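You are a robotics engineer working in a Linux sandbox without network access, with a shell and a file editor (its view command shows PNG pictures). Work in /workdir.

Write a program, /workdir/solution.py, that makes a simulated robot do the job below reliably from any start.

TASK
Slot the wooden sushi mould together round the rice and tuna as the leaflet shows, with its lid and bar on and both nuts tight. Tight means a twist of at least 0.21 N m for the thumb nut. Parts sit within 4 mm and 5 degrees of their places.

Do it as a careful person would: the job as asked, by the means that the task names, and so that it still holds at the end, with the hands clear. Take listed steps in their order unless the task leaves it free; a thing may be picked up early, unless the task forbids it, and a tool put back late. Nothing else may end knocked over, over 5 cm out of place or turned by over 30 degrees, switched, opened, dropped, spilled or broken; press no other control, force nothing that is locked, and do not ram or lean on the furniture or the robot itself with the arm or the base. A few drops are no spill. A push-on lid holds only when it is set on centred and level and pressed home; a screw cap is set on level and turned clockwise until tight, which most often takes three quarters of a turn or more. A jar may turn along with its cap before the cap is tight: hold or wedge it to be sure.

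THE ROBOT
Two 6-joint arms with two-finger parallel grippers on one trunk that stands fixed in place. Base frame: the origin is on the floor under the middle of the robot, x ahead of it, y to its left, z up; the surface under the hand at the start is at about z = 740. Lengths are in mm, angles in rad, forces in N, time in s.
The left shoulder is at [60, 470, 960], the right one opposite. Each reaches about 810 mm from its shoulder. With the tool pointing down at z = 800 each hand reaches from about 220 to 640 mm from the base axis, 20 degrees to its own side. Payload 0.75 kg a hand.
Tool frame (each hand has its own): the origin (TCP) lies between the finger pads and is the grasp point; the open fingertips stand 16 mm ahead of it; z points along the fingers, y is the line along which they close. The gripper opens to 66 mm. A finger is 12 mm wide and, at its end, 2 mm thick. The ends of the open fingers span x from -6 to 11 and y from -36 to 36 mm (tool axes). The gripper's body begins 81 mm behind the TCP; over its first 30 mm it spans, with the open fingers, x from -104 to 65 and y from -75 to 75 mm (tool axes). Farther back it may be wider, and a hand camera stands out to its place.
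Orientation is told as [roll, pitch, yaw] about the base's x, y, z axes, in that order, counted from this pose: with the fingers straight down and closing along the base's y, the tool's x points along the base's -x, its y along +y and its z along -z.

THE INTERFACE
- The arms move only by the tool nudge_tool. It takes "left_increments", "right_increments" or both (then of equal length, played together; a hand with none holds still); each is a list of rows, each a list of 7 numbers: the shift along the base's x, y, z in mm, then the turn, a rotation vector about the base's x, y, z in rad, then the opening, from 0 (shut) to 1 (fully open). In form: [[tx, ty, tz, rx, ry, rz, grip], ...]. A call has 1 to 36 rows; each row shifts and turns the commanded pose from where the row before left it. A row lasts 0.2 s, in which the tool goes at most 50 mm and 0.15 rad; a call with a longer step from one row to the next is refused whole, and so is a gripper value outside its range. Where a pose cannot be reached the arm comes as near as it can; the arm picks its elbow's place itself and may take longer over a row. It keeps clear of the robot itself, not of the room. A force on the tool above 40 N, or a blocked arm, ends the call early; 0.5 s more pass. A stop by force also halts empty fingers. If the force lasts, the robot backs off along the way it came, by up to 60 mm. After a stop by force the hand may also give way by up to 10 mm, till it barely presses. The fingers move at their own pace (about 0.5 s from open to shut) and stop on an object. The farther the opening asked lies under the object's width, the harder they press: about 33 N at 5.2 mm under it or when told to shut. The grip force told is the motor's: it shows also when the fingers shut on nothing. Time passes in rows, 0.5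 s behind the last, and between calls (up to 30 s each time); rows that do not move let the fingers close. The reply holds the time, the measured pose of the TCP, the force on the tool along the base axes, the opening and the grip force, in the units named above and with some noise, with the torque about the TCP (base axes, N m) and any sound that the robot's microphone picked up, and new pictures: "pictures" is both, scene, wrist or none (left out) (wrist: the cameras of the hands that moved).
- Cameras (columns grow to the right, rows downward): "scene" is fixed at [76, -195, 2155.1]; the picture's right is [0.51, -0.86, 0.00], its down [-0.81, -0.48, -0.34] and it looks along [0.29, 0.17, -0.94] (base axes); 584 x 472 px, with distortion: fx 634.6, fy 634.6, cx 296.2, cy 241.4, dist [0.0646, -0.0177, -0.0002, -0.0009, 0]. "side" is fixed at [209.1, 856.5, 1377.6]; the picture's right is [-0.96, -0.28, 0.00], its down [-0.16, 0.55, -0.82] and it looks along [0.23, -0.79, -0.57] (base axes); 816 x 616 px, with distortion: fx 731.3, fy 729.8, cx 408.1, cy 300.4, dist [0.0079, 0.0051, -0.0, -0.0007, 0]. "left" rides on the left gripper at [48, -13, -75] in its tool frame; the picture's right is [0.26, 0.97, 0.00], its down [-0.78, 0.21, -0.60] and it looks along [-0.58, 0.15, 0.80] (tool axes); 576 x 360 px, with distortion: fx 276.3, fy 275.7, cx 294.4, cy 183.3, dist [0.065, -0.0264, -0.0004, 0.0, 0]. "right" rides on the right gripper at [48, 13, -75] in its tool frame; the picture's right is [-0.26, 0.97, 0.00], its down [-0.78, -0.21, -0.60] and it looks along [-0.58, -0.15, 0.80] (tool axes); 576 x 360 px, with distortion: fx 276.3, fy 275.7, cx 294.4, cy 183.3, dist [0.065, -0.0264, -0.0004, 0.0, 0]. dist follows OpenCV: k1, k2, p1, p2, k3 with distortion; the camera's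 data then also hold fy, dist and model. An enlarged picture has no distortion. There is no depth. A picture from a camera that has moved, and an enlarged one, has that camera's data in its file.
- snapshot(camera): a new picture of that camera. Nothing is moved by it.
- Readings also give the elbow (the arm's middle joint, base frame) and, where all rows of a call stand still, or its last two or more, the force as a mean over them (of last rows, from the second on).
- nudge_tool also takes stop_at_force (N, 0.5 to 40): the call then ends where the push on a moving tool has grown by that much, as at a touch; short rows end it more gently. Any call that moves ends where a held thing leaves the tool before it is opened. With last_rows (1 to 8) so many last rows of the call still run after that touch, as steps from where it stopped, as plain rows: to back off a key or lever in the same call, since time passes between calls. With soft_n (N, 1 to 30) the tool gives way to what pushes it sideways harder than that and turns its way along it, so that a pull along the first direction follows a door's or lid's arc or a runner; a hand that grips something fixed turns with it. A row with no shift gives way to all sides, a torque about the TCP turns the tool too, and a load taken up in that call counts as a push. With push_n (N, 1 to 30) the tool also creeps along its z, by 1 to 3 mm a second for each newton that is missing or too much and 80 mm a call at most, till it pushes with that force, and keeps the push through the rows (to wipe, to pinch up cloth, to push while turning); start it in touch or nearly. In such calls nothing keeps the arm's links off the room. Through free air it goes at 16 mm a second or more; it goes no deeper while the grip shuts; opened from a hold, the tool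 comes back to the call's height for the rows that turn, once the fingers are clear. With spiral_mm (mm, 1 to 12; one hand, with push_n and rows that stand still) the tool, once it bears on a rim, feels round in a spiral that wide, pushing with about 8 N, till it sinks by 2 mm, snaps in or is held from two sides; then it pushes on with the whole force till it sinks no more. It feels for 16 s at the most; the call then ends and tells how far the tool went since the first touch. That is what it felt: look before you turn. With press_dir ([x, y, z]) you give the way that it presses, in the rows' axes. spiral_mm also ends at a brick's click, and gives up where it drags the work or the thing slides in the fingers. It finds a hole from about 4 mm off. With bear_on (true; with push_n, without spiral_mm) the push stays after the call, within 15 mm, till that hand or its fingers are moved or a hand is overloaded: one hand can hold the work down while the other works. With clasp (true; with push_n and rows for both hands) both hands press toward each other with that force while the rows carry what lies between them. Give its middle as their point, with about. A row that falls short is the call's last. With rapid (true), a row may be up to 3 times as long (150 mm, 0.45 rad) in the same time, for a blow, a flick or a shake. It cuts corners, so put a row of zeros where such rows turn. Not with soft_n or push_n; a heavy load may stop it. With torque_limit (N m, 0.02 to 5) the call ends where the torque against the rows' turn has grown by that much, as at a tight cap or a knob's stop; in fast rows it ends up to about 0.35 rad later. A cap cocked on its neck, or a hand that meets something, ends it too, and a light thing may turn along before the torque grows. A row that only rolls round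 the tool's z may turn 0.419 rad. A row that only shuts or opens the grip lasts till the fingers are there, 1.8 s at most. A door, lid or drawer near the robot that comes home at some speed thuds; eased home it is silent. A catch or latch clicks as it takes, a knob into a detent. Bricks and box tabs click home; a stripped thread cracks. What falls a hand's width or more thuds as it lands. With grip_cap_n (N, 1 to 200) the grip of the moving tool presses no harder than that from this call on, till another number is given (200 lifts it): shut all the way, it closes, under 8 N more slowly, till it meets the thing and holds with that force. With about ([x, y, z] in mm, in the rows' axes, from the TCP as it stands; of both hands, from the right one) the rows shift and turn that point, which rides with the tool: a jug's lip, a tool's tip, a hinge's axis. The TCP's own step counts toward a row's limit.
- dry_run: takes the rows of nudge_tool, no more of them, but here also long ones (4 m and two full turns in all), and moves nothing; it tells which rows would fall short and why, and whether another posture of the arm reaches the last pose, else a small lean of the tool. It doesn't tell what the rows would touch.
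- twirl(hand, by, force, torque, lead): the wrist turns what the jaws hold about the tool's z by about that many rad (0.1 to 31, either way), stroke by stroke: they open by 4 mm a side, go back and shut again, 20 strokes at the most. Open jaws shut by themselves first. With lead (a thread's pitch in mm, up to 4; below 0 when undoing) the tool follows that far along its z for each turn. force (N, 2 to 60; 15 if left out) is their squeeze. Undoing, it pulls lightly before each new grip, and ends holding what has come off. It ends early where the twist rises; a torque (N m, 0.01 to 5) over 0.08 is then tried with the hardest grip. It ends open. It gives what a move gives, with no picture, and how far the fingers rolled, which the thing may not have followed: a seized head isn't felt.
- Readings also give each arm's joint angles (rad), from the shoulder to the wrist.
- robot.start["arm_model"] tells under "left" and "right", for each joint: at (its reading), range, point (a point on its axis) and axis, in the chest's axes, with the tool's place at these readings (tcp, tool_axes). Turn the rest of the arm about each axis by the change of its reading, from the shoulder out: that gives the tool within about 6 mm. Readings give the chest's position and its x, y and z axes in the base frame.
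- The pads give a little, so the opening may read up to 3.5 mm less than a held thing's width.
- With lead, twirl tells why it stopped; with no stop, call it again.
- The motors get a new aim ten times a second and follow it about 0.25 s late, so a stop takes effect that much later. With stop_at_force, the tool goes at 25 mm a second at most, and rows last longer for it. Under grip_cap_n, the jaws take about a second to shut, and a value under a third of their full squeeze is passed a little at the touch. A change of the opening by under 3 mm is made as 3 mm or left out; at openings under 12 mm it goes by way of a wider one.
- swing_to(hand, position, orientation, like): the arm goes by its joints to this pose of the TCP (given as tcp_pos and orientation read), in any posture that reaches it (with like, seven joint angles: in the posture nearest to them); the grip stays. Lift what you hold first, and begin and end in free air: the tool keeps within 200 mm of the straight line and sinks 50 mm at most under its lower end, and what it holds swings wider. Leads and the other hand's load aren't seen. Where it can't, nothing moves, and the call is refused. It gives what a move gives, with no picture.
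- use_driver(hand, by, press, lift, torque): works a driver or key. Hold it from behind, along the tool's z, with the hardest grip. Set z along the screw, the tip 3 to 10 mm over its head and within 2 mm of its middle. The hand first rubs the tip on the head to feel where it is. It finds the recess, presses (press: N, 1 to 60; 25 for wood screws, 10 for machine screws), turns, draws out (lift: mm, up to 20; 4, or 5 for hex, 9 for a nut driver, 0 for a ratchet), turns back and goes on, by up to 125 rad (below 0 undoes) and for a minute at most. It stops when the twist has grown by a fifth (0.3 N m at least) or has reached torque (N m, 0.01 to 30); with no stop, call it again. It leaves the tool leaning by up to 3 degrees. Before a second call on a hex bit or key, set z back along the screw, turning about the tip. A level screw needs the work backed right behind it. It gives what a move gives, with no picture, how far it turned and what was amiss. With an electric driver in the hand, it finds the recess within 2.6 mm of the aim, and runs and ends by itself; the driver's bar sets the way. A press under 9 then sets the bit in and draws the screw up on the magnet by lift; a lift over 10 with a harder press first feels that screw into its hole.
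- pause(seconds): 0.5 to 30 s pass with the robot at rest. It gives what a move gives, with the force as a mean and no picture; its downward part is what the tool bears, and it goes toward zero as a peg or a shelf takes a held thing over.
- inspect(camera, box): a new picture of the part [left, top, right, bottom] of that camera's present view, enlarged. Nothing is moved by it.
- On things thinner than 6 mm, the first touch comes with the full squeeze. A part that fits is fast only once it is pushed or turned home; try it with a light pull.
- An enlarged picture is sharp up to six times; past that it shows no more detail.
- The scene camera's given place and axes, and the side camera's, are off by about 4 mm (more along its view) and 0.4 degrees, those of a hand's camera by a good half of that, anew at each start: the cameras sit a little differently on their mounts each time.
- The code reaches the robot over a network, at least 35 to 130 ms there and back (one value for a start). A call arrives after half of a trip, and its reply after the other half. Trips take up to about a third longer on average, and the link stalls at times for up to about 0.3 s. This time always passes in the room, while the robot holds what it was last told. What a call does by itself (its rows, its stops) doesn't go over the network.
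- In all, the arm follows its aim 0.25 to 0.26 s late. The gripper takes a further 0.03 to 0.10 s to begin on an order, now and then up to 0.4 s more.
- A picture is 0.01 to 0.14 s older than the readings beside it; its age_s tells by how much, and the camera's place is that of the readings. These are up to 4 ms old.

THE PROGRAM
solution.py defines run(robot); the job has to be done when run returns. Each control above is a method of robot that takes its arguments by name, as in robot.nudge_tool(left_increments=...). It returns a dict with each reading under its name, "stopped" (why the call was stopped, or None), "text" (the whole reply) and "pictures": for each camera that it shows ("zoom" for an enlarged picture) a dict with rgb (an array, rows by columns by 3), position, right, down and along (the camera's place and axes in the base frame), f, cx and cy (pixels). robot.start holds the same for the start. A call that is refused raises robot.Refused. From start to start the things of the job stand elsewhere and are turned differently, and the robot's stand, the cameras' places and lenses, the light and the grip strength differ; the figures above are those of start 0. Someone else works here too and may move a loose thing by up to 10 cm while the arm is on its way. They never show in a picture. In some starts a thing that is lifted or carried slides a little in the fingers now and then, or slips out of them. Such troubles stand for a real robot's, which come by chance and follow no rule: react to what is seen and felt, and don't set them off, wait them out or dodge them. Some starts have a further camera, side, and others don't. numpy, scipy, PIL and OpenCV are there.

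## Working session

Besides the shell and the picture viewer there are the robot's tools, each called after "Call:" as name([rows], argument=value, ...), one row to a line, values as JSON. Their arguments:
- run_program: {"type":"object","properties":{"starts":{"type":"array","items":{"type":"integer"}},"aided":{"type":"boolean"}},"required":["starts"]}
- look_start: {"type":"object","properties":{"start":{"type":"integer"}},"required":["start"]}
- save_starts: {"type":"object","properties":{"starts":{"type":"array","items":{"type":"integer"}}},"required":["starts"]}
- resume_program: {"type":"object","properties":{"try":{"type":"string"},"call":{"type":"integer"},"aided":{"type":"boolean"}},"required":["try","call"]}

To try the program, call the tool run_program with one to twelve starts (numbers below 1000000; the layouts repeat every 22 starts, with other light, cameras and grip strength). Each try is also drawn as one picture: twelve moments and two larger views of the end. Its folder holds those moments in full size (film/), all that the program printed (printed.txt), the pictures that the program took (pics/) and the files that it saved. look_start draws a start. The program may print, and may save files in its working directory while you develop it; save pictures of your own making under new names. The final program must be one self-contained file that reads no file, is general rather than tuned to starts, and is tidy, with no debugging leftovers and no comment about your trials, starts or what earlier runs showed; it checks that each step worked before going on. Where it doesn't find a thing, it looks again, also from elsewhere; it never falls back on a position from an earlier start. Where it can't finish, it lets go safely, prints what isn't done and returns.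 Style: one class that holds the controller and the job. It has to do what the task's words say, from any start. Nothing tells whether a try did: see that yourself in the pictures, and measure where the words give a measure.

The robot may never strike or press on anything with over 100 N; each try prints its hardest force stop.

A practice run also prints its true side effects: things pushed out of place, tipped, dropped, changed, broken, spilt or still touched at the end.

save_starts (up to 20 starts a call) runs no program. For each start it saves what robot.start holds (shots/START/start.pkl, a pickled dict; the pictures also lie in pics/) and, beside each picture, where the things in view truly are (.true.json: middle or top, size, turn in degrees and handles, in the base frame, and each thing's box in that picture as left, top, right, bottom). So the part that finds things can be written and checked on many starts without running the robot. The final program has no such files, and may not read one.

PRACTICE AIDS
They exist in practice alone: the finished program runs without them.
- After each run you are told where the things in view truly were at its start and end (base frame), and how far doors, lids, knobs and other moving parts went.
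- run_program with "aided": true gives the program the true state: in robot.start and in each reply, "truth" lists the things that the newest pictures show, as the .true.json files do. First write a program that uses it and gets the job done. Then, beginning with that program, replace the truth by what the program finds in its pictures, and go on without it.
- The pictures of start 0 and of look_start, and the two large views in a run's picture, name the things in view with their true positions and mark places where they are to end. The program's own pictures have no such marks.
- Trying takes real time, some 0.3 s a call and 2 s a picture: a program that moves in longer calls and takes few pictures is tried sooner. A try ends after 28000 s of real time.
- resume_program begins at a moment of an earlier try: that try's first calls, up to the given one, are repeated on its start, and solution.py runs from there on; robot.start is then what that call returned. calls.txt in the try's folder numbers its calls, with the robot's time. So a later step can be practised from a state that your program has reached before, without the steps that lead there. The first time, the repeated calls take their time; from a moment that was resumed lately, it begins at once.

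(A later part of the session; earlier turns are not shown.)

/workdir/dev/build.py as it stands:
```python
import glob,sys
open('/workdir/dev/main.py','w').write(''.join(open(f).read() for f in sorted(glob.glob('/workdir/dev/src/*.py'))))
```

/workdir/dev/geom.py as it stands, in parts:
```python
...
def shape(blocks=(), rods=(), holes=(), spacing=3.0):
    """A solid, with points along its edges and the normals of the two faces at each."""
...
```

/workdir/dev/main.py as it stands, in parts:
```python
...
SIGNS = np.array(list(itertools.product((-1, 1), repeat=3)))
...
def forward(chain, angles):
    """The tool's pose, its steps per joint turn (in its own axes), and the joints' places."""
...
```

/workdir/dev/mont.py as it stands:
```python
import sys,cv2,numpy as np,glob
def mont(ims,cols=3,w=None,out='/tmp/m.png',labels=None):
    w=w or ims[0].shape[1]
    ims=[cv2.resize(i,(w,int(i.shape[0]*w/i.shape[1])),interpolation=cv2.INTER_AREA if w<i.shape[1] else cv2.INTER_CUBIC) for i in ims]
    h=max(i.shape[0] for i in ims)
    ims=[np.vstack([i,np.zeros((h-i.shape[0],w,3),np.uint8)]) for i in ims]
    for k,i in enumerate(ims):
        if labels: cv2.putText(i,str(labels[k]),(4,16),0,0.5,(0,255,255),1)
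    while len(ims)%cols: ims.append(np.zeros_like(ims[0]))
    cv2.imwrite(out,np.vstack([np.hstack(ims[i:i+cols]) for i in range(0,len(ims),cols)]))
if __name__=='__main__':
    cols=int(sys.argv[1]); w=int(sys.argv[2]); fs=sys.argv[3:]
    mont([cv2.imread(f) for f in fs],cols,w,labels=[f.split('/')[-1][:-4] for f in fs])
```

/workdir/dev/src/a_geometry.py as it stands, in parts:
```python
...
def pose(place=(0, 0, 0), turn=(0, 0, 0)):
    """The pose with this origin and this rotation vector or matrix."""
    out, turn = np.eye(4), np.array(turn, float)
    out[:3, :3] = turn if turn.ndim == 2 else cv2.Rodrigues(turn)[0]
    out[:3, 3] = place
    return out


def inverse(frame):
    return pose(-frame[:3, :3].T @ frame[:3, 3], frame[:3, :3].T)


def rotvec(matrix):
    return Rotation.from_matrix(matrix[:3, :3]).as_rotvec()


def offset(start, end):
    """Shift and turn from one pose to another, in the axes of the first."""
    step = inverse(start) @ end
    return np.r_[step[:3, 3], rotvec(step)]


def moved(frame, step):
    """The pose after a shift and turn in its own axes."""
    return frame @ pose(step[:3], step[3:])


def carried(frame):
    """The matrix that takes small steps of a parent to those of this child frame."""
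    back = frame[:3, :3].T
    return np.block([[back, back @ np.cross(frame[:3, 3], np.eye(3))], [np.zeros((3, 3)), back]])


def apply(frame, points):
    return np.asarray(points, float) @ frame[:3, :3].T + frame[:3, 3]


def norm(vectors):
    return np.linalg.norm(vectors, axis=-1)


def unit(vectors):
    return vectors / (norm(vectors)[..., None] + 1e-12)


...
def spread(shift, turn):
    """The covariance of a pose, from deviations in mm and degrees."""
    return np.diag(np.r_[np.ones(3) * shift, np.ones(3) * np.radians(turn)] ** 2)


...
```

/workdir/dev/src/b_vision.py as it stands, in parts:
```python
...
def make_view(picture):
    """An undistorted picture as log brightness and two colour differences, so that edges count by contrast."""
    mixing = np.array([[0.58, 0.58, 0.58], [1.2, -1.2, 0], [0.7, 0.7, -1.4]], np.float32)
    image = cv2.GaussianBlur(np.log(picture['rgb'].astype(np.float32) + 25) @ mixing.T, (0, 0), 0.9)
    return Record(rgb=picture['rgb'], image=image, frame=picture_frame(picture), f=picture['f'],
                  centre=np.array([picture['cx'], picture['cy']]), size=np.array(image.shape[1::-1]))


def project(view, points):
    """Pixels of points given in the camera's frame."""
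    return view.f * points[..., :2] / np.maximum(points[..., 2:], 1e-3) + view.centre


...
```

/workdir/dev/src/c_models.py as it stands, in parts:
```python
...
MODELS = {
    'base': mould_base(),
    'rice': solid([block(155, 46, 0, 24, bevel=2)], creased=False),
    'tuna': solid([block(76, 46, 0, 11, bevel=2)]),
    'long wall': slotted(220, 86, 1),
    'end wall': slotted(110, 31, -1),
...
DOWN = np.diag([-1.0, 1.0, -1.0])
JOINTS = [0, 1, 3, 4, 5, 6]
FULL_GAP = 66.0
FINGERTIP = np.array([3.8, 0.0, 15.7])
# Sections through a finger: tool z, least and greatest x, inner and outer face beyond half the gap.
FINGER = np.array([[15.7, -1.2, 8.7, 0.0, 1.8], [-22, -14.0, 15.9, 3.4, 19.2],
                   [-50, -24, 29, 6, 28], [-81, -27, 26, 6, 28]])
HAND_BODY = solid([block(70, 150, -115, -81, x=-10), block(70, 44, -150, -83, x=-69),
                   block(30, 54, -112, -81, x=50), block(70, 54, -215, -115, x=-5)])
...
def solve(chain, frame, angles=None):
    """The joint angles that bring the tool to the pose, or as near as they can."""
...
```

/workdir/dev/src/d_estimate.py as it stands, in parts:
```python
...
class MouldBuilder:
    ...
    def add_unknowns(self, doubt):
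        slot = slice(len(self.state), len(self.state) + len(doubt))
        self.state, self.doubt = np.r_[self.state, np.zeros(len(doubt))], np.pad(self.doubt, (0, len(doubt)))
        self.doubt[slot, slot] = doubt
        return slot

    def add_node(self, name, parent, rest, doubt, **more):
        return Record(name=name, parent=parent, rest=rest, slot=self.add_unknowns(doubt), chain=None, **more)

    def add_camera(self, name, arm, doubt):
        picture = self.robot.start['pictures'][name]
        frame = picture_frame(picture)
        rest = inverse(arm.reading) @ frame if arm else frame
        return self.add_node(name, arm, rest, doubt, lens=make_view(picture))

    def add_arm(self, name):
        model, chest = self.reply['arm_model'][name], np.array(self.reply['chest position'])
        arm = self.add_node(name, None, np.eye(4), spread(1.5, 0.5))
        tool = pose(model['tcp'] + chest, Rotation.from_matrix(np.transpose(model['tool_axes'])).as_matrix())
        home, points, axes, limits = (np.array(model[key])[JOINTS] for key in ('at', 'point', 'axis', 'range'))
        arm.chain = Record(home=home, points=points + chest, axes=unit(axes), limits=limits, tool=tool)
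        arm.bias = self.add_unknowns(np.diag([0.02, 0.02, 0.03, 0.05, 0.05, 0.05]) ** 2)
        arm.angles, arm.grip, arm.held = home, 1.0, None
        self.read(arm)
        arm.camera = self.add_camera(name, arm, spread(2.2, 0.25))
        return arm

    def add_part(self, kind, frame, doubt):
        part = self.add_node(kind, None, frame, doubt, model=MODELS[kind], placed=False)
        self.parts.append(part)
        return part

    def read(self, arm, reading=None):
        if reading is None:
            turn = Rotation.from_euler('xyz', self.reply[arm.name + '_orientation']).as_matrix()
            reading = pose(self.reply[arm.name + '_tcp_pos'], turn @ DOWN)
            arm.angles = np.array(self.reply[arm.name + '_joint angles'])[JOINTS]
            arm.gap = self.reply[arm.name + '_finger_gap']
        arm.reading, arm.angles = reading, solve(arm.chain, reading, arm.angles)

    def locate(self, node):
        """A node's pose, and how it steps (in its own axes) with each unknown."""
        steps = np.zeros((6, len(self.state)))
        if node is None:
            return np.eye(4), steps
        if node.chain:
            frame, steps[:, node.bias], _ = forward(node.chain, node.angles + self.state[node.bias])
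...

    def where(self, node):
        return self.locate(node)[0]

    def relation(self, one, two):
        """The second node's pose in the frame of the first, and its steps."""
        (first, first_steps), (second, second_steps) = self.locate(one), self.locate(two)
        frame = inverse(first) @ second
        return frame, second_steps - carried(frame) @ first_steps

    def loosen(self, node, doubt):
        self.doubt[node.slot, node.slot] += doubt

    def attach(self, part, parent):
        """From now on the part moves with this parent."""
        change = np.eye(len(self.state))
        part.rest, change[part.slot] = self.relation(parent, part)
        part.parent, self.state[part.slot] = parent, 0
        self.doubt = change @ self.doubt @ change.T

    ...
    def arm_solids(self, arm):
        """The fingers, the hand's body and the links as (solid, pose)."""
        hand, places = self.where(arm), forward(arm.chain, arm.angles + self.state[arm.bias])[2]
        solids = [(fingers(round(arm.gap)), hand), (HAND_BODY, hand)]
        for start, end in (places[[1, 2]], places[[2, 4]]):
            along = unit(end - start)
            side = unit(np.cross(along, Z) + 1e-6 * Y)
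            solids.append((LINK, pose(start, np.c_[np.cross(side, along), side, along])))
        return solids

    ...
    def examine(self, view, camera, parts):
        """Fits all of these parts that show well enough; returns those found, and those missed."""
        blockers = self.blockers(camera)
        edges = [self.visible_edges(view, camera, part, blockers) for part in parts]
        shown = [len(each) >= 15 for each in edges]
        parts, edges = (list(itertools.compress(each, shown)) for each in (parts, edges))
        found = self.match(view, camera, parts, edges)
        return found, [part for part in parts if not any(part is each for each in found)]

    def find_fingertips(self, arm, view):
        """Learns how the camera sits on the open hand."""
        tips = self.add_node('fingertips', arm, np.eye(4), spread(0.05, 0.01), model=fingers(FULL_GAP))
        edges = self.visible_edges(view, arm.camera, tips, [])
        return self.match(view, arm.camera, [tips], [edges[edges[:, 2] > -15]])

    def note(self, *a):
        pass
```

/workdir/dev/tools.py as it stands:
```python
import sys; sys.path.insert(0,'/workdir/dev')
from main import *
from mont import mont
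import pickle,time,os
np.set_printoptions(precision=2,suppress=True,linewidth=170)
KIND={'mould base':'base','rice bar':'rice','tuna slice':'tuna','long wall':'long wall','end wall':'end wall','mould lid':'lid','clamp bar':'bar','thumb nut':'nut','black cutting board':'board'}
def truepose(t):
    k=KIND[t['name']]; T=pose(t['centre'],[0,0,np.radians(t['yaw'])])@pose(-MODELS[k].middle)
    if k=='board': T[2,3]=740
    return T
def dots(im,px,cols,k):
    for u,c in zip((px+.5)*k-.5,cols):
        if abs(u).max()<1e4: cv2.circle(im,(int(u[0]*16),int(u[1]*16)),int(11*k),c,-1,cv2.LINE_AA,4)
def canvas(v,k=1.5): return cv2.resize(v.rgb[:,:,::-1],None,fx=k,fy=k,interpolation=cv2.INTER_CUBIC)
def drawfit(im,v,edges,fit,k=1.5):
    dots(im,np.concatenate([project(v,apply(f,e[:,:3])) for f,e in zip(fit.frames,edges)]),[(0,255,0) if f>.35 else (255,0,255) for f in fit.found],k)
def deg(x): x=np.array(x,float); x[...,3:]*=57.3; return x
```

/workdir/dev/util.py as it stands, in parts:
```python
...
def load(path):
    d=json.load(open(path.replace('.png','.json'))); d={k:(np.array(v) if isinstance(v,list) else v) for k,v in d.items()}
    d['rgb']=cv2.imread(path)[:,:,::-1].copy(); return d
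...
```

```bash
cd /workdir/dev; cat > regress.py <<'E'
from tools import *
def feats(c,q,dq,kinds):
    T,J,pl=forward(c,q); F=[J]
    ax=(T[:3,:3]@J[3:]).T
    # gravity torque estimate: point masses
    ms=[(0.8,(pl[1]+pl[2])/2,1),(0.7,(pl[2]+pl[4])/2,2),(0.9,apply(T,[-10,0,-120]),5)]
    tau=np.array([sum(m*9.81e-3*np.cross(p-pl[j],-Z)@ax[j] for m,p,last in ms if j<=last) for j in range(6)])
    if 'flex' in kinds: F.append((J*tau)[:,1:5])
    if 'sign' in kinds: F.append(J*np.sign(dq))
    if 'gsign' in kinds: F.append((J*np.tanh(tau/.03))[:,3:5])
    if 'scale' in kinds: F.append(J*(q-c.home))
    if 'tool' in kinds: F.append(np.eye(6))
    if 'base' in kinds: F.append(carried(T))
    if 'len' in kinds: F.append(np.array([np.r_[T[:3,:3].T@unit(v),0,0,0] for v in(pl[2]-pl[1],pl[4]-pl[2])]).T)
    return np.hstack(F)
for kinds in([],['flex'],['sign'],['gsign'],['scale'],['tool'],['base'],['len'],['flex','base'],['flex','base','tool'],['flex','gsign','base','tool'],['flex','sign','base','tool'],['flex','scale','base','tool']):
    out=[];X_=[]
    for s in(0,7,11,5):
        D,ch=pickle.load(open(f'/tmp/D{s}.pkl','rb'))
        for h,c in zip(D,ch):
            rows=[d for d in D[h] if d[5]>=3]; x=None; W=np.array([1,1,1,250,250,250.])
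            A=np.array([feats(c,d[0],d[4],kinds) for d in rows]); b0=np.zeros(6)
            for it in range(3):
                A=np.array([feats(c,d[0]+b0,d[4],kinds) for d in rows]); e=np.array([offset(forward(c,d[0]+b0)[0],d[2]) for d in rows])
                x=np.linalg.lstsq((A*W[None,:,None]).reshape(-1,A.shape[2]),(e*W).ravel(),rcond=1e-7)[0]
                if it<2: b0=b0+np.clip(x[:6],-.05,.05)*(not kinds or 1)*(0 if ('tool' in kinds or 'base' in kinds) and it else 1)
            r=e-A@x; dof=np.sqrt(r.size/(r.size-len(x))); out.append(np.sqrt((r**2).mean(0))*dof); X_.append(x[6:])
    print(kinds,deg(np.median(out,0)))
    if kinds in(['flex'],['sign'],['gsign'],['scale']): print(np.array(X_).T*1e3)
E
python regress.py
```

```text
[] [1.6  1.47 1.21 0.19 0.17 0.09]
['flex'] [1.56 1.52 0.91 0.23 0.16 0.1 ]
[[ -0.29  -1.21   2.64   3.02   0.37  -0.31  -0.03   3.05]
 [ -5.92   3.13  -5.66 -24.19  -5.08   2.2   -7.42 -16.98]
 [-10.77  12.54  37.58  14.66   8.25   0.96 -18.21  -8.81]
 [  0.53   4.34  -6.63  26.28   7.96   9.35   1.82   9.85]]
['sign'] [1.52 1.42 1.24 0.2  0.18 0.09]
[[-0.59 -1.56  0.05  2.33  0.42 -0.69 -0.21  2.74]
 [-0.06 -1.43  2.44  1.35  0.31  0.75  0.12  2.38]
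 [ 0.91 -1.05 -0.27 -0.72  0.11  0.74  0.85  0.4 ]
 [ 0.1  -0.64 -1.07  0.74 -0.59  0.22  0.46  1.24]
 [ 0.1   0.13  0.67 -0.39 -0.    0.16  0.02 -0.35]
 [-0.14 -0.56  0.05 -0.03  0.07 -0.17 -0.18  1.01]]
['gsign'] [1.57 1.51 1.21 0.2  0.16 0.11]
[[-1.38  0.9   3.99  3.31  0.81  0.04 -2.11  0.18]
 [-0.56  1.46 -5.49  0.61 -0.26  1.43 -0.61 -1.09]]
['scale'] [1.16 1.17 1.01 0.23 0.18 0.12]
[[ -4.51 -10.22  13.75  14.31   3.88  -7.09  -3.15  12.42]
 [  4.87  -5.66  10.39  -0.42   1.11  -1.07   5.05  -3.57]
 [  7.8    0.07  -2.24 -19.15  -0.09   0.51   6.85 -21.44]
 [ -0.73 -12.36  -9.65  -0.51  -1.51  -5.38   4.76  15.7 ]
 [  6.95  -3.52   1.97  -6.86  -2.69  -5.32   5.53  -3.55]
 [ -1.09  -1.78   2.23   0.95   0.4   -1.13  -0.79   2.32]]
['tool'] [1.11 1.19 1.12 0.15 0.15 0.09]
['base'] [0.73 0.9  0.61 0.13 0.16 0.08]
['len'] [1.46 1.55 0.97 0.18 0.16 0.09]
['flex', 'base'] [0.64 0.84 0.59 0.14 0.16 0.08]
['flex', 'base', 'tool'] [0.53 0.67 0.61 0.1  0.14 0.08]
['flex', 'gsign', 'base', 'tool'] [0.53 0.66 0.61 0.1  0.14 0.08]
['flex', 'sign', 'base', 'tool'] [0.56 0.67 0.59 0.1  0.14 0.08]
['flex', 'scale', 'base', 'tool'] [0.55 0.58 0.55 0.11 0.13 0.08]
```

```bash
cd /workdir
python - <<'E'
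p='dev/src/d_estimate.py'; s=open(p).read()
old=s[s.index("    def add_node("):s.index("    def where(")]
new='''    def add_node(self, name, parent, rest, doubt, **more):
        return Record(slot=self.add_unknowns(doubt), name=name, parent=parent, rest=rest, chain=None, **more)

    def add_camera(self, name, arm, doubt):
        lens = make_view(self.robot.start['pictures'][name])
        return self.add_node(name, arm, inverse(arm.reading) @ lens.frame if arm else lens.frame, doubt, lens=lens)

    def add_arm(self, name):
        model = self.reply['arm_model'][name]
        home, points, axes, limits = (np.array(model[key])[JOINTS] for key in ('at', 'point', 'axis', 'range'))
        shoulder = points[1]
        stand = self.add_node('stand', None, pose(shoulder + self.reply['chest position']), spread(4, 0.4))
        arm = self.add_node(name, stand, np.eye(4), WANDER, side=np.sign(shoulder[1]), grip=1.0, held=None)
        tool = pose(model['tcp'] - shoulder, Rotation.from_matrix(np.transpose(model['tool_axes'])).as_matrix())
        arm.chain = Record(home=home, points=points - shoulder, axes=unit(axes), limits=limits, tool=tool)
        arm.bias = self.add_unknowns(np.diag([0.02, 0.02, 0.02, 0.05, 0.05, 0.04]) ** 2)
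        self.read(arm)
        arm.command, arm.trim, arm.way = arm.angles, np.zeros(6), np.zeros(6)
        arm.camera = self.add_camera(name, arm, spread(2.2, 0.25))
        return arm

    def add_part(self, kind, frame, doubt):
        part = self.add_node(kind, None, frame, doubt, model=MODELS[kind], goal=None)
        self.parts.append(part)
        return part

    def read(self, arm, reading=None):
        """Takes over the arm's readings from the last reply, or this pose as it is read."""
        if reading is None:
            turn = Rotation.from_euler('xyz', self.reply[arm.name + '_orientation']).as_matrix()
            reading = pose(self.reply[arm.name + '_tcp_pos'], turn @ DOWN)
            arm.angles = np.array(self.reply[arm.name + '_joint angles'])[JOINTS]
            arm.gap = self.reply[arm.name + '_finger_gap']
        arm.reading, arm.angles = reading, solve(arm.chain, inverse(arm.parent.rest) @ reading, arm.angles)

    def locate(self, node):
        """A node's pose, and how it steps (in its own axes) with each unknown."""
        if node is None:
            return np.eye(4), np.zeros((6, len(self.state)))
        frame, steps = self.locate(node.parent)
        if node.chain:
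            tool, jacobian, _ = forward(node.chain, node.angles + self.state[node.bias])
            frame, steps = frame @ tool, carried(tool) @ steps
            steps[:, node.bias] += jacobian
        own = moved(node.rest, self.state[node.slot])
        steps = carried(own) @ steps
        steps[:, node.slot] += np.eye(6)
        return frame @ own, steps

'''
s=s.replace(old,new)
s=s.replace('''        hand, places = self.where(arm), forward(arm.chain, arm.angles + self.state[arm.bias])[2]
''','''        hand = self.where(arm)
        places = apply(self.where(arm.parent), forward(arm.chain, arm.angles + self.state[arm.bias])[2])
''')
s=s.replace("[part for part in parts if not any(part is each for each in found)]","[part for part in parts if part not in found]")
s=s.replace('''    def note(self, *a):
        pass
''','''    def note(self, *a):
        pass

    def photograph(self, camera, points=None):
        """A new picture, enlarged round these points."""
        lens = camera.lens
        middle, half = lens.size / 2, lens.size / 2
        if points is not None:
            pixels = project(lens, apply(inverse(self.where(camera)), points)).clip(0, lens.size)
            half = half * np.clip((np.ptp(pixels, axis=0) / lens.size).max() + 0.03, 1 / 6, 1)
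            middle = ((pixels.min(0) + pixels.max(0)) / 2).clip(half, lens.size - half)
        box = [int(each) for each in (*(middle - half), *(middle + half))]
        view = make_view(self.robot.inspect(camera=camera.name, box=box)['pictures']['zoom'])
        if camera.parent:
            self.read(camera.parent, view.frame @ inverse(camera.rest))
        return view

    def corners(self, parts):
        return np.concatenate([apply(self.where(part), part.model.middle + SIGNS * part.model.size / 2)
                               for part in parts])

    def look(self, camera, around=None):
        """Corrects all parts by a new picture; returns those found and those missed."""
        view = self.photograph(camera, self.corners(around) if around else None)
        return self.examine(view, camera, self.parts)
''')
open(p,'w').write(s)
p='dev/src/c_models.py'; s=open(p).read()
s=s.replace("FULL_GAP = 66.0\n","""FULL_GAP = 66.0
# How far each joint trails its command for friction, and the run it needs to slide evenly (rad).
FRICTION, RUN_UP = np.array([4, 16, 9, 6, 7, 6]) / 1000, 0.012
# What the model of the arm's errors leaves unexplained.
WANDER = spread(0.8, 0.15)
""")
open(p,'w').write(s)
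E
cat > dev/src/e_motion.py <<'E'

    # -------------------------------------------------------------- moving

    def aim(self, arm, hand, near=None):
        """The joint readings at which the hand truly has this pose."""
        local = inverse(self.where(arm.parent)) @ hand @ inverse(moved(arm.rest, self.state[arm.slot]))
        return solve(arm.chain, local, near) - self.state[arm.bias]

    def take(self, reply):
        """Takes in a move's reply; the farther a hand has gone, the less is known of its place."""
        self.reply = reply
        for arm in self.arms:
            before = arm.reading
            self.read(arm)
            kept = np.exp(-norm(offset(before, arm.reading) * np.repeat((1, 150), 3)) / 400)
            self.state[arm.slot] *= kept
            self.doubt[arm.slot] *= kept
            self.doubt[:, arm.slot] *= kept
            self.loosen(arm, (1 - kept ** 2) * WANDER)

    def send(self, commands, **options):
        """Plays joint commands, given by the arm's name, as rows. False if the call was stopped."""
        rows = {}
        for arm in self.arms:
            if arm.name in commands:
                frames = [forward(arm.chain, angles)[0] for angles in [arm.command, *commands[arm.name]]]
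                rows[arm.name + '_increments'] = [
                    np.r_[end[:3, 3] - start[:3, 3], rotvec(end @ inverse(start)), arm.grip].tolist()
                    for start, end in zip(frames, frames[1:])]
        self.take(self.robot.nudge_tool(**rows, **options))
        for arm in self.arms:
            if arm.name in commands:
                arm.command = commands[arm.name][-1]
        if 'commanded pose is now the measured one' in self.reply['text']:
            for arm in self.arms:
                if arm.name in commands:
                    arm.command = arm.angles
        return not self.reply['stopped']

    def commands(self, arm, path):
        """The commands that take the joints along the path in spite of their sag and friction."""
        commands, last = [], arm.angles
        for angles in path:
            going = np.abs(angles - last) > 0.001
            arm.way, last = np.where(going, np.sign(angles - last), arm.way), np.where(going, angles, last)
            commands.append(angles + arm.trim + arm.way * FRICTION)
        return commands

    def follow(self, arm, path, free=True, **options):
        """Takes the joints along a path. In free air the miss at its end tells how the arm sags."""
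        commands = self.commands(arm, path)
        for first in range(0, len(commands), 36):
            if not self.send({arm.name: commands[first:first + 36]}, **options):
                return False
        if free:
            arm.trim = arm.trim + (path[-1] - arm.angles).clip(-0.03, 0.03)
        return True

    def line(self, arm, start, end, pace):
        """Joint angles from one set to another, with the hand's height changing evenly; pace is in mm a row."""
        first, last = (forward(arm.chain, angles)[0] for angles in (start, end))
        swing = np.abs(end - start)
        count = int(max(norm(last[:3, 3] - first[:3, 3]) / pace, swing @ (0.6, 0.5, 0.5, 1, 0.7, 1) * 300 / pace)) + 1
        path = []
        for share in np.arange(1, count) / count:
            angles = start + share * (end - start)
            frame = forward(arm.chain, angles)[0]
            frame[2, 3] = first[2, 3] + share * (last[2, 3] - first[2, 3])
            path.append(solve(arm.chain, frame, angles))
        return [*path, end]

    def go(self, arm, *hands, pace=25.0, **options):
        """Moves the hand through these true poses."""
        path = [arm.angles]
        for hand in hands:
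            path += self.line(arm, path[-1], self.aim(arm, hand), pace)
        return self.follow(arm, path[1:], **options)

    def glide(self, arm, hand, lead):
        """Comes to a pose from a little way off, slowly and with every joint sliding, which lands best."""
        end = self.aim(arm, hand)
        run = end - self.aim(arm, pose(lead) @ hand, end)
        way = np.where(np.abs(run) > 0.002, np.sign(run), (1, 1, 1, -1, 1, 1))
        start = end - way * np.maximum(np.abs(run), RUN_UP)
        path = self.line(arm, arm.angles, start, 12.0)
        count = max(10, round(norm(lead) / 3))
        return self.follow(arm, [*path, start, *np.linspace(start, end, count + 1)[1:]])

    def set_grip(self, arm, gap, cap=200):
        arm.grip = float(np.clip(gap / FULL_GAP, 0, 1))
        self.send({arm.name: [arm.command] * (2 if gap else 8)}, grip_cap_n=cap)
E
python dev/build.py
cat >> dev/tools.py <<'E'
def lifted(T,dz): return pose(Z*dz)@T
def down(yaw,p=(0,0,0)): return pose(p,Z*yaw)@pose(turn=DOWN)
class Logged(MouldBuilder):
    n=0; im=None; verbose=True
    def log(self,*a):
        with open('log.txt','a') as f: print(f"[{self.reply.get('time',0):.0f}]",*a,file=f)
    def flush(self):
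        if self.im is not None:
            os.makedirs('fit',exist_ok=True); cv2.imwrite(f'fit/{self.n:03d}_{self.cam}.jpg',self.im); self.log('  pic',self.n,self.cam,*self.txt); self.im=None
    def photograph(self,camera,points=None):
        self.flush(); v=super().photograph(camera,points); self.n+=1; self.im=canvas(v); self.cam=camera.name; self.txt=[]; return v
    def note(self,view,camera,parts,frames,edges,fit):
        if self.im is None: return
        drawfit(self.im,view,edges,fit); self.txt+=[f'{p.name[:3]}{s*100:.0f}/{len(e)}' for p,s,e in zip(parts,fit.support,edges)]+['|']
    def look(self,*a,**k):
        r=super().look(*a,**k); self.flush(); return r
    def take(self,reply):
        super().take(reply)
        if reply['stopped']: self.log('STOP',reply['stopped'][:200])
        for k in reply:
            if 'sound' in k or 'heard' in k: self.log('SOUND',reply[k])
    def from_truth(self):
        for t in self.robot.start['truth']:
            if t['name'] in KIND: self.add_part(KIND[t['name']],truepose(t),spread(1.5,(t['tilt']+.5,t['tilt']+.5,.6)))
        self.base=self.kind('base')[0]
    def kind(self,k): return [p for p in self.parts if p.name==k]
    def film(self,P,half=80,cam='side'):
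        c=self.robot.start['pictures'][cam]; v=make_view(c); p=apply(inverse(v.frame),P); u=project(v,p); h=half*v.f/p[2]
        self.robot.inspect(camera=cam,box=[int(u[0]-h*1.32),int(u[1]-h),int(u[0]+h*1.32),int(u[1]+h)])
E
cat > dev/exp1.py <<'E'
from tools import *
def view_pose(b,arm,target,azimuth,elevation,distance,above=0.2):
    d=-np.array([np.cos(azimuth)*np.cos(elevation),np.sin(azimuth)*np.cos(elevation),np.sin(elevation)])
    cam=arm.camera.rest; ray=cam[:3,:3]@unit(np.array([0,-above,1.]))
    R=Rotation.align_vectors([d,unit(np.cross(Z,d))],[ray,-Y],weights=[100,1])[0].as_matrix()
    if (R@Z)[2]>0 or (R@X)@d>0: R=Rotation.align_vectors([d,unit(np.cross(Z,d))],[ray,Y],weights=[100,1])[0].as_matrix()
    return pose(target-d*distance-R@cam[:3,3],R)
def grasp(x,z,pitch,flip): return pose([x,0,z],Z*np.pi*flip)@pose(turn=Y*pitch)@pose(turn=DOWN)@pose(-FINGERTIP)
def miss(b,part,goal):
    P=part.model.middle+SIGNS*part.model.size/2; T=inverse(goal)@b.where(part); return np.abs(apply(T,P)-P).max(0),deg(offset(goal,b.where(part)))
def pick(b,arm,part,G,gap,cap):
    other=b.arms[arm is b.left]
    H=lambda dz:lifted(b.where(part)@G,dz)
    b.set_grip(arm,66); T=H(0); T[2,3]=960; b.go(arm,lifted(b.where(arm),960-b.where(arm)[2,3]),T)
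    b.go(arm,H(100)); b.look(arm.camera); b.set_grip(arm,gap); b.glide(arm,H(35),Z*25); b.look(arm.camera)
    for i in range(4):
        b.glide(arm,H(0),Z*30); e=offset(H(0),b.where(arm)); b.log('grasp err',deg(e))
        if np.abs(e[:3]).max()<1.3: break
    b.look(arm.camera); b.log('grasp err after look',deg(offset(H(0),b.where(arm)))); b.film(b.where(arm)[:3,3],60)
    b.set_grip(arm,0,cap); b.log('closed',arm.gap,b.reply[arm.name+'_gripper_force'])
    b.attach(part,arm); b.loosen(part,spread(1.5,1.5)); b.look(arm.camera); b.log('in hand',deg(offset(inverse(G),b.relation(arm,part)[0])))
    b.go(arm,lifted(b.where(arm),40),pace=5); b.loosen(part,spread(1,2)); b.look(arm.camera); b.log('lifted',arm.gap,deg(offset(inverse(G),b.relation(arm,part)[0]))); b.film(b.where(arm)[:3,3],80)
def place(b,arm,part,goal,hover,lead,gap,over=3):
    other=b.arms[arm is b.left]
    goal_w=lambda dz:b.where(b.base)@pose(Z*dz)@goal
    H=lambda dz:goal_w(dz)@inverse(b.relation(arm,part)[0])
    T=H(0); T[2,3]=970; b.go(arm,lifted(b.where(arm),970-b.where(arm)[2,3]),T,pose(lead)@H(hover+10)); b.loosen(part,spread(.5,1))
    def looks(): b.look(arm.camera); b.look(other.camera,[b.base,part])
    looks(); b.log('carried',deg(offset(b.G,inverse(b.relation(arm,part)[0]))))
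    for i in range(7):
        b.glide(arm,H(hover),lead); m0=miss(b,part,goal_w(hover))
        b.log('hover',*m0)
        if i==0 or m0[0][:2].max()<.8:
            looks(); m=miss(b,part,goal_w(hover)); b.log(' looked',*m)
            if m[0][:2].max()<.8: break
    b.film(goal_w(20)[:3,3],110)
    b.go(arm,H(-over),pace=2,free=False); b.log('down (before look)',*miss(b,part,goal_w(0)),b.reply[arm.name+'_contact_force']); b.loosen(part,spread(1,1)); looks(); b.log('down',*miss(b,part,goal_w(0)))
    b.attach(part,b.base); b.set_grip(arm,gap); b.go(arm,lifted(b.where(arm),70),pace=6); b.set_grip(arm,66); b.loosen(part,spread(1,1)); looks(); b.log('RELEASED',part.name,*miss(b,part,goal_w(0))); b.film(goal_w(20)[:3,3],110)
def watch(b,arm):
    B=b.where(b.base); T=view_pose(b,arm,apply(B,[0,0,40]),arm.side*1.75,.72,380); b.log('watch',T[:3,3],T[:3,2])
    b.go(arm,lifted(b.where(arm),970-b.where(arm)[2,3]),lifted(T,970-T[2,3]),T)
def choose(b,arm,part,goal,x,z,pitch):
    # pitch the wrist toward the own shoulder at the goal
    best=None
    for flip in(0,1):
        for sym in(0,1):
            for sg in(1,-1):
                G=grasp(x,z,pitch*sg,flip); g=goal@pose(turn=Z*np.pi*sym); c=0
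                for T in(b.where(part)@G,b.where(b.base)@g@G):
                    q=b.aim(arm,T); r=norm(apply(T,-199.7*Z)-arm.parent.rest[:3,3]); c+=max(0,r-560)+10*abs(q[5])**2+1000*(abs(q[5])>2.8)
                if best is None or c<best[0]: best=(c,G,g)
    b.log('plan',part.name,best[0]); b.G=best[1]; return best[1:]
def start(robot):
    b=Logged(robot); b.from_truth()
    for arm in b.arms: b.go(arm,down(0,[340,arm.side*400,1000]))
    b.look(b.scene,[b.base])
    for arm in b.arms:
        v=b.photograph(arm.camera); b.find_fingertips(arm,v); b.flush()
        for az,t in((2.0,apply(b.where(b.base),[0,0,20])),(2.9,[430,arm.side*250,760]),(1.2,[450,arm.side*200,760])):
            b.go(arm,view_pose(b,arm,np.array(t),arm.side*az,1.0,360)); b.look(arm.camera)
        b.log(arm.name,b.state[arm.bias]*57.3,deg(b.state[arm.parent.slot]),deg(b.state[arm.camera.slot]),'trim',arm.trim*1e3)
        watch(b,arm)
    return b
def run(robot):
    b=start(robot); L,R=b.arms
    for part,goal,z,pitch in[(b.kind('rice')[0],pose([0,0,28]),10,.1),(b.kind('tuna')[0],pose([38.5,0,52]),3,.2),(b.kind('tuna')[1],pose([-38.5,0,52]),3,.0)]:
        G,g=choose(b,L,part,goal,0,z,pitch); pick(b,L,part,G,66,4); place(b,L,part,g,5,Z*25,58)
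    watch(b,L)
    for part,y in zip(b.kind('long wall'),(31,-31)):
        G,g=choose(b,R,part,pose([0,y,20]),0,42.5,.25); pick(b,R,part,G,30,200); place(b,R,part,g,12,b.where(b.base)[:3,:3]@[0,y/31*6,37],18)
    b.flush()
E
cat > solution.py <<'E'
import sys; sys.path.insert(0,'/workdir/dev')
from exp1 import run
E
python - <<'E'
import sys; sys.path.insert(0,'/workdir/dev')
from exp1 import *
st=pickle.load(open('/workdir/runs/012_start5/log.pkl','rb'))[0]
b=Logged(Record(start=st)); b.from_truth()
for arm in b.arms:
    for az,t,el,d in((2.0,apply(b.where(b.base),[0,0,20]),1,360),(2.9,[430,arm.side*250,760],1,360),(1.2,[450,arm.side*200,760],1,360),(1.75,apply(b.where(b.base),[0,0,40]),.72,380)):
        T=view_pose(b,arm,np.array(t),arm.side*az,el,d); print(T[:3,3],T[:3,2],T[:3,0],b.aim(arm,T))
E
```

```text
[329.83 168.18 990.71] [ 0.44 -0.72 -0.54] [ 0.18 -0.51  0.84] [ 0.71 -0.22  2.39  1.6   0.26  1.26]
[277.03 284.36 981.71] [ 0.84 -0.1  -0.54] [ 0.52 -0.17  0.84] [ 1.28 -0.45  2.61 -1.25  0.95 -1.31]
[503.78 347.26 981.71] [-0.21 -0.82 -0.54] [-0.24 -0.49  0.84] [-0.08  0.54  1.37  0.93  1.66  1.  ]
[354.36 249.73 971.95] [ 0.27 -0.92 -0.28] [ 0.01 -0.29  0.96] [ 0.15 -0.02  2.48  1.72  1.08  0.63]
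[ 329.56 -113.6   989.69] [ 0.44  0.72 -0.54] [0.18 0.51 0.84] [ 0.86 -0.1   2.26  1.72  0.14  1.22]
[ 277.32 -283.79  980.69] [ 0.84  0.1  -0.54] [0.52 0.17 0.84] [ 1.28 -0.45  2.61 -1.26  0.95 -1.31]
[ 503.18 -347.05  980.69] [-0.21  0.82 -0.54] [-0.24  0.49  0.84] [-0.08  0.54  1.37  0.93  1.66  1.  ]
[ 354.01 -194.98  971.08] [ 0.27  0.92 -0.28] [0.01 0.29 0.96] [0.36 0.02 2.43 1.9  0.95 0.61]
```

```bash
cd /workdir; python - <<'E'
s=open('dev/exp1.py').read()
s=s.replace("[ray,-Y],weights","[ray,Y],weights")
s='\n'.join(l for l in s.split('\n') if '(R@X)@d>0' not in l)
open('dev/exp1.py','w').write(s)
import sys; sys.path.insert(0,'/workdir/dev')
from exp1 import *
st=pickle.load(open('/workdir/runs/012_start5/log.pkl','rb'))[0]
b=Logged(Record(start=st)); b.from_truth()
for arm in b.arms:
    for az,t,el,d in((2.0,apply(b.where(b.base),[0,0,20]),1,360),(2.9,[430,arm.side*250,760],1,360),(1.2,[450,arm.side*200,760],1,360),(1.75,apply(b.where(b.base),[0,0,40]),.72,380)):
        T=view_pose(b,arm,np.array(t),arm.side*az,el,d); print(T[:3,3],T[:3,2],T[:3,0],b.aim(arm,T))
E
```

```text
[ 344.19  152.35 1003.79] [-0.03 -0.17 -0.99] [-0.37  0.92 -0.14] [ 0.77  0.17  1.55  0.15  1.33 -0.45]
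[298.36 285.77 994.79] [ 0.11 -0.13 -0.99] [-0.95  0.28 -0.14] [ 0.63 -0.27  2.09  0.04  1.16  0.32]
[502.43 325.93 994.79] [-0.14 -0.09 -0.99] [ 0.4   0.91 -0.14] [ 0.26  0.46  1.14  0.13  1.65 -1.73]
[363.58 235.18 990.15] [-0.03 -0.42 -0.91] [-0.12  0.9  -0.41] [ 0.46 -0.01  1.88  0.44  1.14 -1.16]
[ 344.95  -97.87 1002.99] [-0.03  0.17 -0.99] [-0.37 -0.92 -0.14] [ 0.86  0.31  1.35  0.14  1.37 -0.35]
[ 299.21 -286.06  993.99] [ 0.11  0.13 -0.99] [-0.95 -0.28 -0.14] [ 0.63 -0.27  2.09  0.04  1.16  0.32]
[ 502.61 -325.05  993.99] [-0.14  0.09 -0.99] [ 0.4  -0.91 -0.14] [ 0.26  0.47  1.14  0.13  1.65 -1.73]
[ 364.22 -180.34  989.58] [-0.02  0.42 -0.91] [-0.12 -0.9  -0.41] [ 0.59  0.08  1.77  0.42  1.1  -1.03]
```

```bash
cd /workdir; sed -i 's/arm.side\*1.75,.72,380/arm.side*1.75,.58,430/' dev/exp1.py
```

```text
(no output)
```

Call:
run_program(starts=[5], aided=true)

```text
start 5: the program crashed; ended at 298 s after 162 calls; force stops 0; side effects: press long0 is still touched; picture: runs/013_start5/film.png
truly, at the start (base frame, mm): mould base middle [398.0, 27.0, 815.0], turned -93.0 degrees; rice bar middle [348.0, 354.0, 761.0], turned 137.0 degrees; tuna slice middle [488.0, 412.0, 754.0], turned -24.0 degrees; tuna slice middle [486.0, 235.0, 754.0], turned 29.0 degrees; long wall middle [372.0, -257.0, 774.0], turned -91.0 degrees; long wall middle [427.0, -258.0, 774.0], turned -91.0 degrees; end wall middle [488.0, -214.0, 774.0], turned -91.0 degrees; end wall middle [543.0, -215.0, 774.0], turned -91.0 degrees; mould lid middle [643.0, 298.0, 765.0], turned -21.0 degrees; clamp bar middle [552.0, 20.0, 756.0], turned -91.0 degrees; thumb nut middle [588.0, -249.0, 757.0], turned 87.0 degrees; thumb nut middle [511.0, -318.0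, 757.0], turned 163.0 degrees; black cutting board middle [492.0, 21.0, 748.0], turned -91.0 degrees
truly, at the end (base frame, mm): mould base middle [398.0, 27.0, 815.0], turned -93.0 degrees; rice bar middle [398.0, 24.0, 789.0], turned 88.0 degrees; tuna slice middle [398.0, -12.0, 806.0], turned -93.0 degrees; tuna slice middle [400.0, 68.0, 806.0], turned -93.0 degrees; long wall middle [427.0, 9.0, 919.0], turned -92.0 degrees; long wall middle [427.0, -258.0, 774.0], turned -91.0 degrees; end wall middle [488.0, -214.0, 774.0], turned -91.0 degrees; end wall middle [543.0, -215.0, 774.0], turned -91.0 degrees; mould lid middle [643.0, 298.0, 765.0], turned -21.0 degrees; clamp bar middle [552.0, 20.0, 756.0], turned -91.0 degrees; thumb nut middle [588.0, -249.0, 757.0], turned 87.0 degrees; thumb nut middle [511.0, -318.0, 757.0], turned 163.0 degrees; black cutting board middle [492.0, 21.0, 748.0], turned -91.0 degrees; sushi mould leaflet middle [783.0, 9.0, 873.0], turned -90.0 degrees
Traceback (most recent call last):
  File "/workdir/dev/exp1.py", line 69, in run
    G,g=choose(b,R,part,pose([0,y,20]),0,42.5,.25); pick(b,R,part,G,30,200); place(b,R,part,g,12,b.where(b.base)[:3,:3]@[0,y/31*6,37],18)
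                                                                             ~~~~~^^^^^^^^^^^^^^^^^^^^^^^^^^^^^^^^^^^^^^^^^^^^^^^^^^^^^^^
  File "/workdir/dev/exp1.py", line 30, in place
    b.glide(arm,H(hover),lead); m0=miss(b,part,goal_w(hover))
    ~~~~~~~^^^^^^^^^^^^^^^^^^^
  File "/workdir/dev/main.py", line 643, in glide
    return self.follow(arm, [*path, start, *np.linspace(start, end, count + 1)[1:]])
           ~~~~~~~~~~~^^^^^^^^^^^^^^^^^^^^^^^^^^^^^^^^^^^^^^^^^^^^^^^^^^^^^^^^^^^^^^
  File "/workdir/dev/main.py", line 609, in follow
    if not self.send({arm.name: commands[first:first + 36]}, **options):
           ~~~~~~~~~^^^^^^^^^^^^^^^^^^^^^^^^^^^^^^^^^^^^^^^^^^^^^^^^^^^
  File "/workdir/dev/main.py", line 586, in send
    self.take(self.robot.nudge_tool(**rows, **options))
              ~~~~~~~~~~~~~~~~~~~~~^^^^^^^^^^^^^^^^^^^
Refused: row 1 steps farther than a row can; nothing moved
```

```bash
cd /workdir; d=$(ls -d runs/* | tail -1); echo $d; grep -v ' pic ' $d/log.txt | cut -c1-150
```

```text
runs/013_start5
[31] left [ 0.75  0.35  0.33 -2.45 -0.01 -1.04] [ 1.81 -0.21  3.67 -0.03 -0.02 -0.09] [ 1.99  1.16 -2.16 -0.19  0.01 -0.1 ] trim [  5.01 -22.72  34.49
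[31] watch [351.19 301.81 985.56] [-0.   -0.54 -0.84]
[58] right [ 0.95  0.02 -0.49 -3.43 -3.11  0.69] [-13.16   0.62  -1.31  -0.15   0.02   0.12] [-0.61  2.89 -1.36  0.03  0.04 -0.02] trim [  4.25 -15.56
[58] watch [ 351.93 -246.93  985.57] [-0.    0.54 -0.84]
[64] plan rice 7.5454968301735486
[81] grasp err [ 1.25 -1.13 -0.47  0.56 -0.19  0.45]
[81] grasp err after look [ 1.18 -1.23 -0.99  0.58 -0.15  0.4 ]
[86] closed 44.5 4.8
[86] in hand [-2.44 -1.34  1.09 -0.52  0.26  0.06]
[89] lifted 44.5 [-2.53 -1.35  1.34 -0.58  0.08 -0.02]
[99] carried [ 0.66 -0.93 -0.53  0.68  3.31 -1.12]
[103] hover [2.77 4.67 0.6 ] [ 2.73 -4.53 -0.04 -0.22 -0.36 -0.1 ]
[103]  looked [2.72 4.91 0.75] [ 2.68 -4.79  0.18 -0.16 -0.37 -0.09]
[107] hover [1.17 1.34 0.48] [-1.05  0.92  0.01 -0.09  0.32 -0.28]
[111] hover [0.84 0.95 0.64] [-0.66  0.67  0.11 -0.25 -0.31 -0.13]
[114] hover [1.26 1.   0.81] [ 0.86  0.02 -0.14  0.46  0.36  0.61]
[118] hover [0.7  0.65 1.  ] [-0.59 -0.3   0.77 -0.31  0.08 -0.26]
[118]  looked [1.   0.9  0.96] [-0.9  -0.56  0.79 -0.22  0.06 -0.25]
[121] hover [0.25 0.25 0.21] [-0.23 -0.15  0.17  0.04  0.02 -0.06]
[121]  looked [0.47 0.66 0.32] [-0.42 -0.55  0.26  0.02 -0.04 -0.08]
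[124] down (before look) [1.29 0.89 2.16] [-1.21 -0.63  1.88 -0.18  0.15 -0.19] [-2.2, 3.4, 8.4]
[124] down [2.95 2.74 2.16] [-2.45 -1.13  0.84 -0.65  0.79 -1.19]
[129] RELEASED rice [1.85 1.13 1.87] [-1.61  0.27 -0.4  -0.25  1.01  0.56]
[129] plan tuna 7.229940019835679
[148] grasp err [-0.5  -0.7   0.53  0.01 -0.19 -0.15]
[148] grasp err after look [-0.45 -0.82  0.17 -0.03 -0.14 -0.16]
[152] closed 44.6 3.6
[152] in hand [-1.21  0.45 -0.39  0.14 -0.48  0.45]
[155] lifted 44.5 [-1.14  0.27 -0.62 -0.12 -1.25  0.03]
[165] carried [-1.65  0.26 -0.59  0.38  1.04 -0.3 ]
[168] hover [0.28 1.81 7.32] [-0.15  1.7   6.96  0.37 -0.31  0.17]
[168]  looked [0.4  1.96 6.75] [-0.19  1.71  6.51  0.09 -0.3   0.38]
[172] hover [0.25 1.4  0.69] [0.17 1.29 0.62 0.06 0.07 0.18]
[176] hover [0.64 0.87 1.28] [-0.59 -0.77 -1.18  0.17 -0.05  0.1 ]
[179] hover [0.69 1.1  1.57] [-0.57 -0.89 -1.41 -0.3   0.07 -0.31]
[183] hover [0.81 0.39 1.76] [ 0.76  0.31  1.7   0.07 -0.04  0.12]
[186] hover [0.95 0.59 1.29] [ 0.91 -0.47  0.98  0.23 -0.33 -0.11]
[189] hover [0.59 0.3  0.94] [-0.48  0.12 -0.87  0.06  0.06  0.27]
[189]  looked [0.6  0.27 1.09] [-0.45  0.02 -1.02  0.09  0.05  0.38]
[192] down (before look) [0.66 0.61 1.75] [ 0.56 -0.44 -1.52  0.04 -0.33 -0.24] [-6.0, 8.0, 4.4]
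[192] down [0.32 0.59 1.34] [-0.11  0.22 -0.92 -0.57 -0.28 -0.4 ]
[198] RELEASED tuna [0.25 0.6  0.56] [ 0.11  0.38 -0.14  0.26 -0.48 -0.33]
[198] plan tuna 15.808112899907826
[218] grasp err [-0.75 -0.15  0.79 -0.24  0.02 -0.2 ]
[218] grasp err after look [-0.63 -0.23  0.58 -0.25 -0.04 -0.18]
[222] closed 44.6 3.2
[222] in hand [ 2.45  0.1   0.21 -0.53  0.63 -0.31]
[224] lifted 44.6 [ 2.55  0.12 -0.22 -0.35  0.49 -0.42]
[234] carried [ 2.86  0.1   0.54  0.65 -1.19 -0.12]
[238] hover [0.16 0.96 2.26] [-0.03 -0.83 -1.99 -0.2  -0.29  0.19]
[238]  looked [0.23 0.6  1.88] [-0.11 -0.43 -1.78 -0.03 -0.13  0.25]
[240] down (before look) [0.64 1.03 0.99] [-0.6  -0.96 -0.73 -0.29  0.22 -0.11] [-8.8, 10.8, 7.1]
[240] down [1.92 0.57 0.53] [-1.85 -0.45 -0.19 -0.14  0.44 -0.19]
[246] RELEASED tuna [2.66 0.87 0.49] [-2.63 -0.72 -0.03  0.5   0.39 -0.08]
[246] watch [351.03 302.15 986.38] [-0.   -0.54 -0.84]
[256] plan long wall 44.95096173649135
[271] grasp err [-0.09 -1.86 -0.56  0.35 -0.2   0.49]
[275] grasp err [ 1.3  -0.01  0.32  0.14  0.06 -0.23]
[279] grasp err [-1.21 -0.19  0.34 -0.29  0.14  0.01]
[279] grasp err after look [-2.21 -0.75  1.09 -0.28  0.07 -0.03]
[282] closed 10.9 33.0
[282] in hand [ 1.32  0.27  0.55  0.22 -1.05 -0.17]
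[286] lifted 10.9 [ 0.98  0.11  0.83  0.15 -1.35 -0.34]
[296] carried [-2.26  0.04  1.88 -0.14 -0.45  0.04]
[297] hover [ 19.6    5.34 113.66] [ 19.32  -2.86 113.14  -1.7    0.16   1.29]
[297]  looked [ 19.37   4.53 113.16] [ 19.04  -1.83 112.62  -1.41   0.18   1.41]
```

```bash
cd /workdir/runs/013_start5; tail -12 log.txt | cut -c1-200; tail -8 calls.txt; grep pic log.txt | sed -n '10,26p' | cut -c1-200; ls pics/*zoom.json | while read f; do python - $f <<'E'
import json,sys
d=json.load(open(sys.argv[1]))
if d['f']>2000: print(sys.argv[1][:-5]+'.png')
E
done > /tmp/side.txt; python ../../dev/mont.py 4 480 $(tail -n +2 /tmp/side.txt)
```

```text
[282] closed 10.9 33.0
[282]   pic 58 right bas61/79 lon66/53 lon75/71 end69/69 boa82/28 |
[282] in hand [ 1.32  0.27  0.55  0.22 -1.05 -0.17]
[286]   pic 59 right bas51/101 lon73/51 lon83/84 end72/133 end72/64 boa83/41 |
[286] lifted 10.9 [ 0.98  0.11  0.83  0.15 -1.35 -0.34]
[296]   pic 60 right bas72/75 ric54/17 tun66/66 lon72/50 bar81/111 boa77/52 |
[296]   pic 61 left bas63/475 ric41/27 tun61/40 tun65/50 lon70/105 lon61/52 end52/31 bar74/146 boa77/67 | bas64/475 tun60/40 tun64/50 lon70/105 lon63/52 end52/31 bar74/146 boa77/67 |
[296] carried [-2.26  0.04  1.88 -0.14 -0.45  0.04]
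[297] hover [ 19.6    5.34 113.66] [ 19.32  -2.86 113.14  -1.7    0.16   1.29]
[297]   pic 62 right bas54/58 ric66/17 tun45/16 tun44/61 lon60/53 bar61/111 boa81/50 | bas57/58 ric63/17 lon63/53 bar62/111 boa80/50 |
[297]   pic 63 left bas65/475 ric40/28 tun62/40 tun61/51 lon53/101 lon67/52 end60/32 end49/18 bar69/145 boa78/69 | bas64/475 tun62/40 tun62/51 lon54/101 lon65/52 end62/32 end50/18 bar68/145 boa78/69 |
[297]  looked [ 19.37   4.53 113.16] [ 19.04  -1.83 112.62  -1.41   0.18   1.41]
154 285.9 s inspect
155 293.9 s nudge_tool
156 295.5 s nudge_tool
157 295.6 s inspect
158 295.9 s inspect
159 296.9 s nudge_tool
160 297.0 s inspect
161 297.2 s inspect
[73]   pic 10 left bas68/65 ric71/76 tun73/37 tun62/60 lid66/73 bar77/96 boa77/122 |
[78]   pic 11 left bas62/65 ric56/88 tun71/27 tun65/69 lid53/62 bar76/101 boa69/108 |
[81]   pic 12 left bas63/73 ric49/99 tun68/74 lid69/23 bar81/20 boa56/64 |
[86]   pic 13 left bas65/19 ric50/90 tun65/74 bar75/16 boa65/46 |
[89]   pic 14 left bas64/16 ric52/92 tun68/35 tun66/26 lid64/20 bar74/67 boa78/70 |
[99]   pic 15 left bas64/168 ric26/90 lon70/49 lon66/65 end67/74 bar72/63 boa82/28 | bas64/168 lon69/49 lon63/65 end64/74 bar77/63 boa81/28 |
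[99]   pic 16 right bas62/466 ric63/41 lon63/32 lon69/73 end64/80 end64/15 lid70/71 bar79/165 boa82/39 |
[103]   pic 17 left bas69/201 ric15/92 lon74/32 lon71/51 end64/50 bar69/47 boa80/16 | bas66/201 lon74/32 lon69/51 end64/50 bar77/47 boa84/16 |
[103]   pic 18 right bas65/446 ric43/32 lon65/32 lon68/73 end70/80 end64/16 lid70/36 bar78/165 boa75/33 | bas65/446 lon65/32 lon70/73 end69/80 end63/16 lid70/36 bar80/165 boa80/33 |
[118]   pic 19 left bas70/206 ric22/92 lon66/46 lon69/56 end64/54 bar76/43 boa84/18 | bas69/206 lon67/46 lon72/56 end64/54 bar79/43 boa81/18 |
[118]   pic 20 right bas63/446 ric28/29 lon64/32 lon70/75 end66/79 end67/15 lid69/40 bar79/165 boa83/32 | bas62/446 lon65/32 lon69/75 end69/79 end69/15 lid69/40 bar79/165 boa84/32 |
[121]   pic 21 left bas66/204 ric29/92 lon68/42 lon66/53 end63/53 bar76/41 boa84/17 | bas63/204 lon69/42 lon68/53 end66/53 bar61/41 boa83/17 |
[121]   pic 22 right bas62/446 ric35/29 lon66/32 lon68/74 end64/79 end64/16 lid70/39 bar82/166 boa83/32 | bas62/446 lon66/32 lon69/74 end65/79 end65/16 lid71/39 bar82/166 boa86/32 |
[124]   pic 23 left bas69/205 ric43/92 lon77/41 lon68/50 end58/50 bar69/38 boa79/16 | bas66/205 lon76/41 lon72/50 end59/50 bar72/38 boa83/16 |
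[124]   pic 24 right bas61/442 ric55/29 lon71/32 lon72/73 end66/79 end64/16 lid67/39 bar77/166 boa79/32 |
[129]   pic 25 left bas65/349 ric46/86 lon64/77 lon59/108 end65/81 end63/72 bar84/109 boa85/65 |
[129]   pic 26 right bas62/537 ric65/50 tun68/32 tun77/32 lon69/32 lon71/73 end67/79 end67/16 lid68/70 bar81/166 boa83/47 |
```

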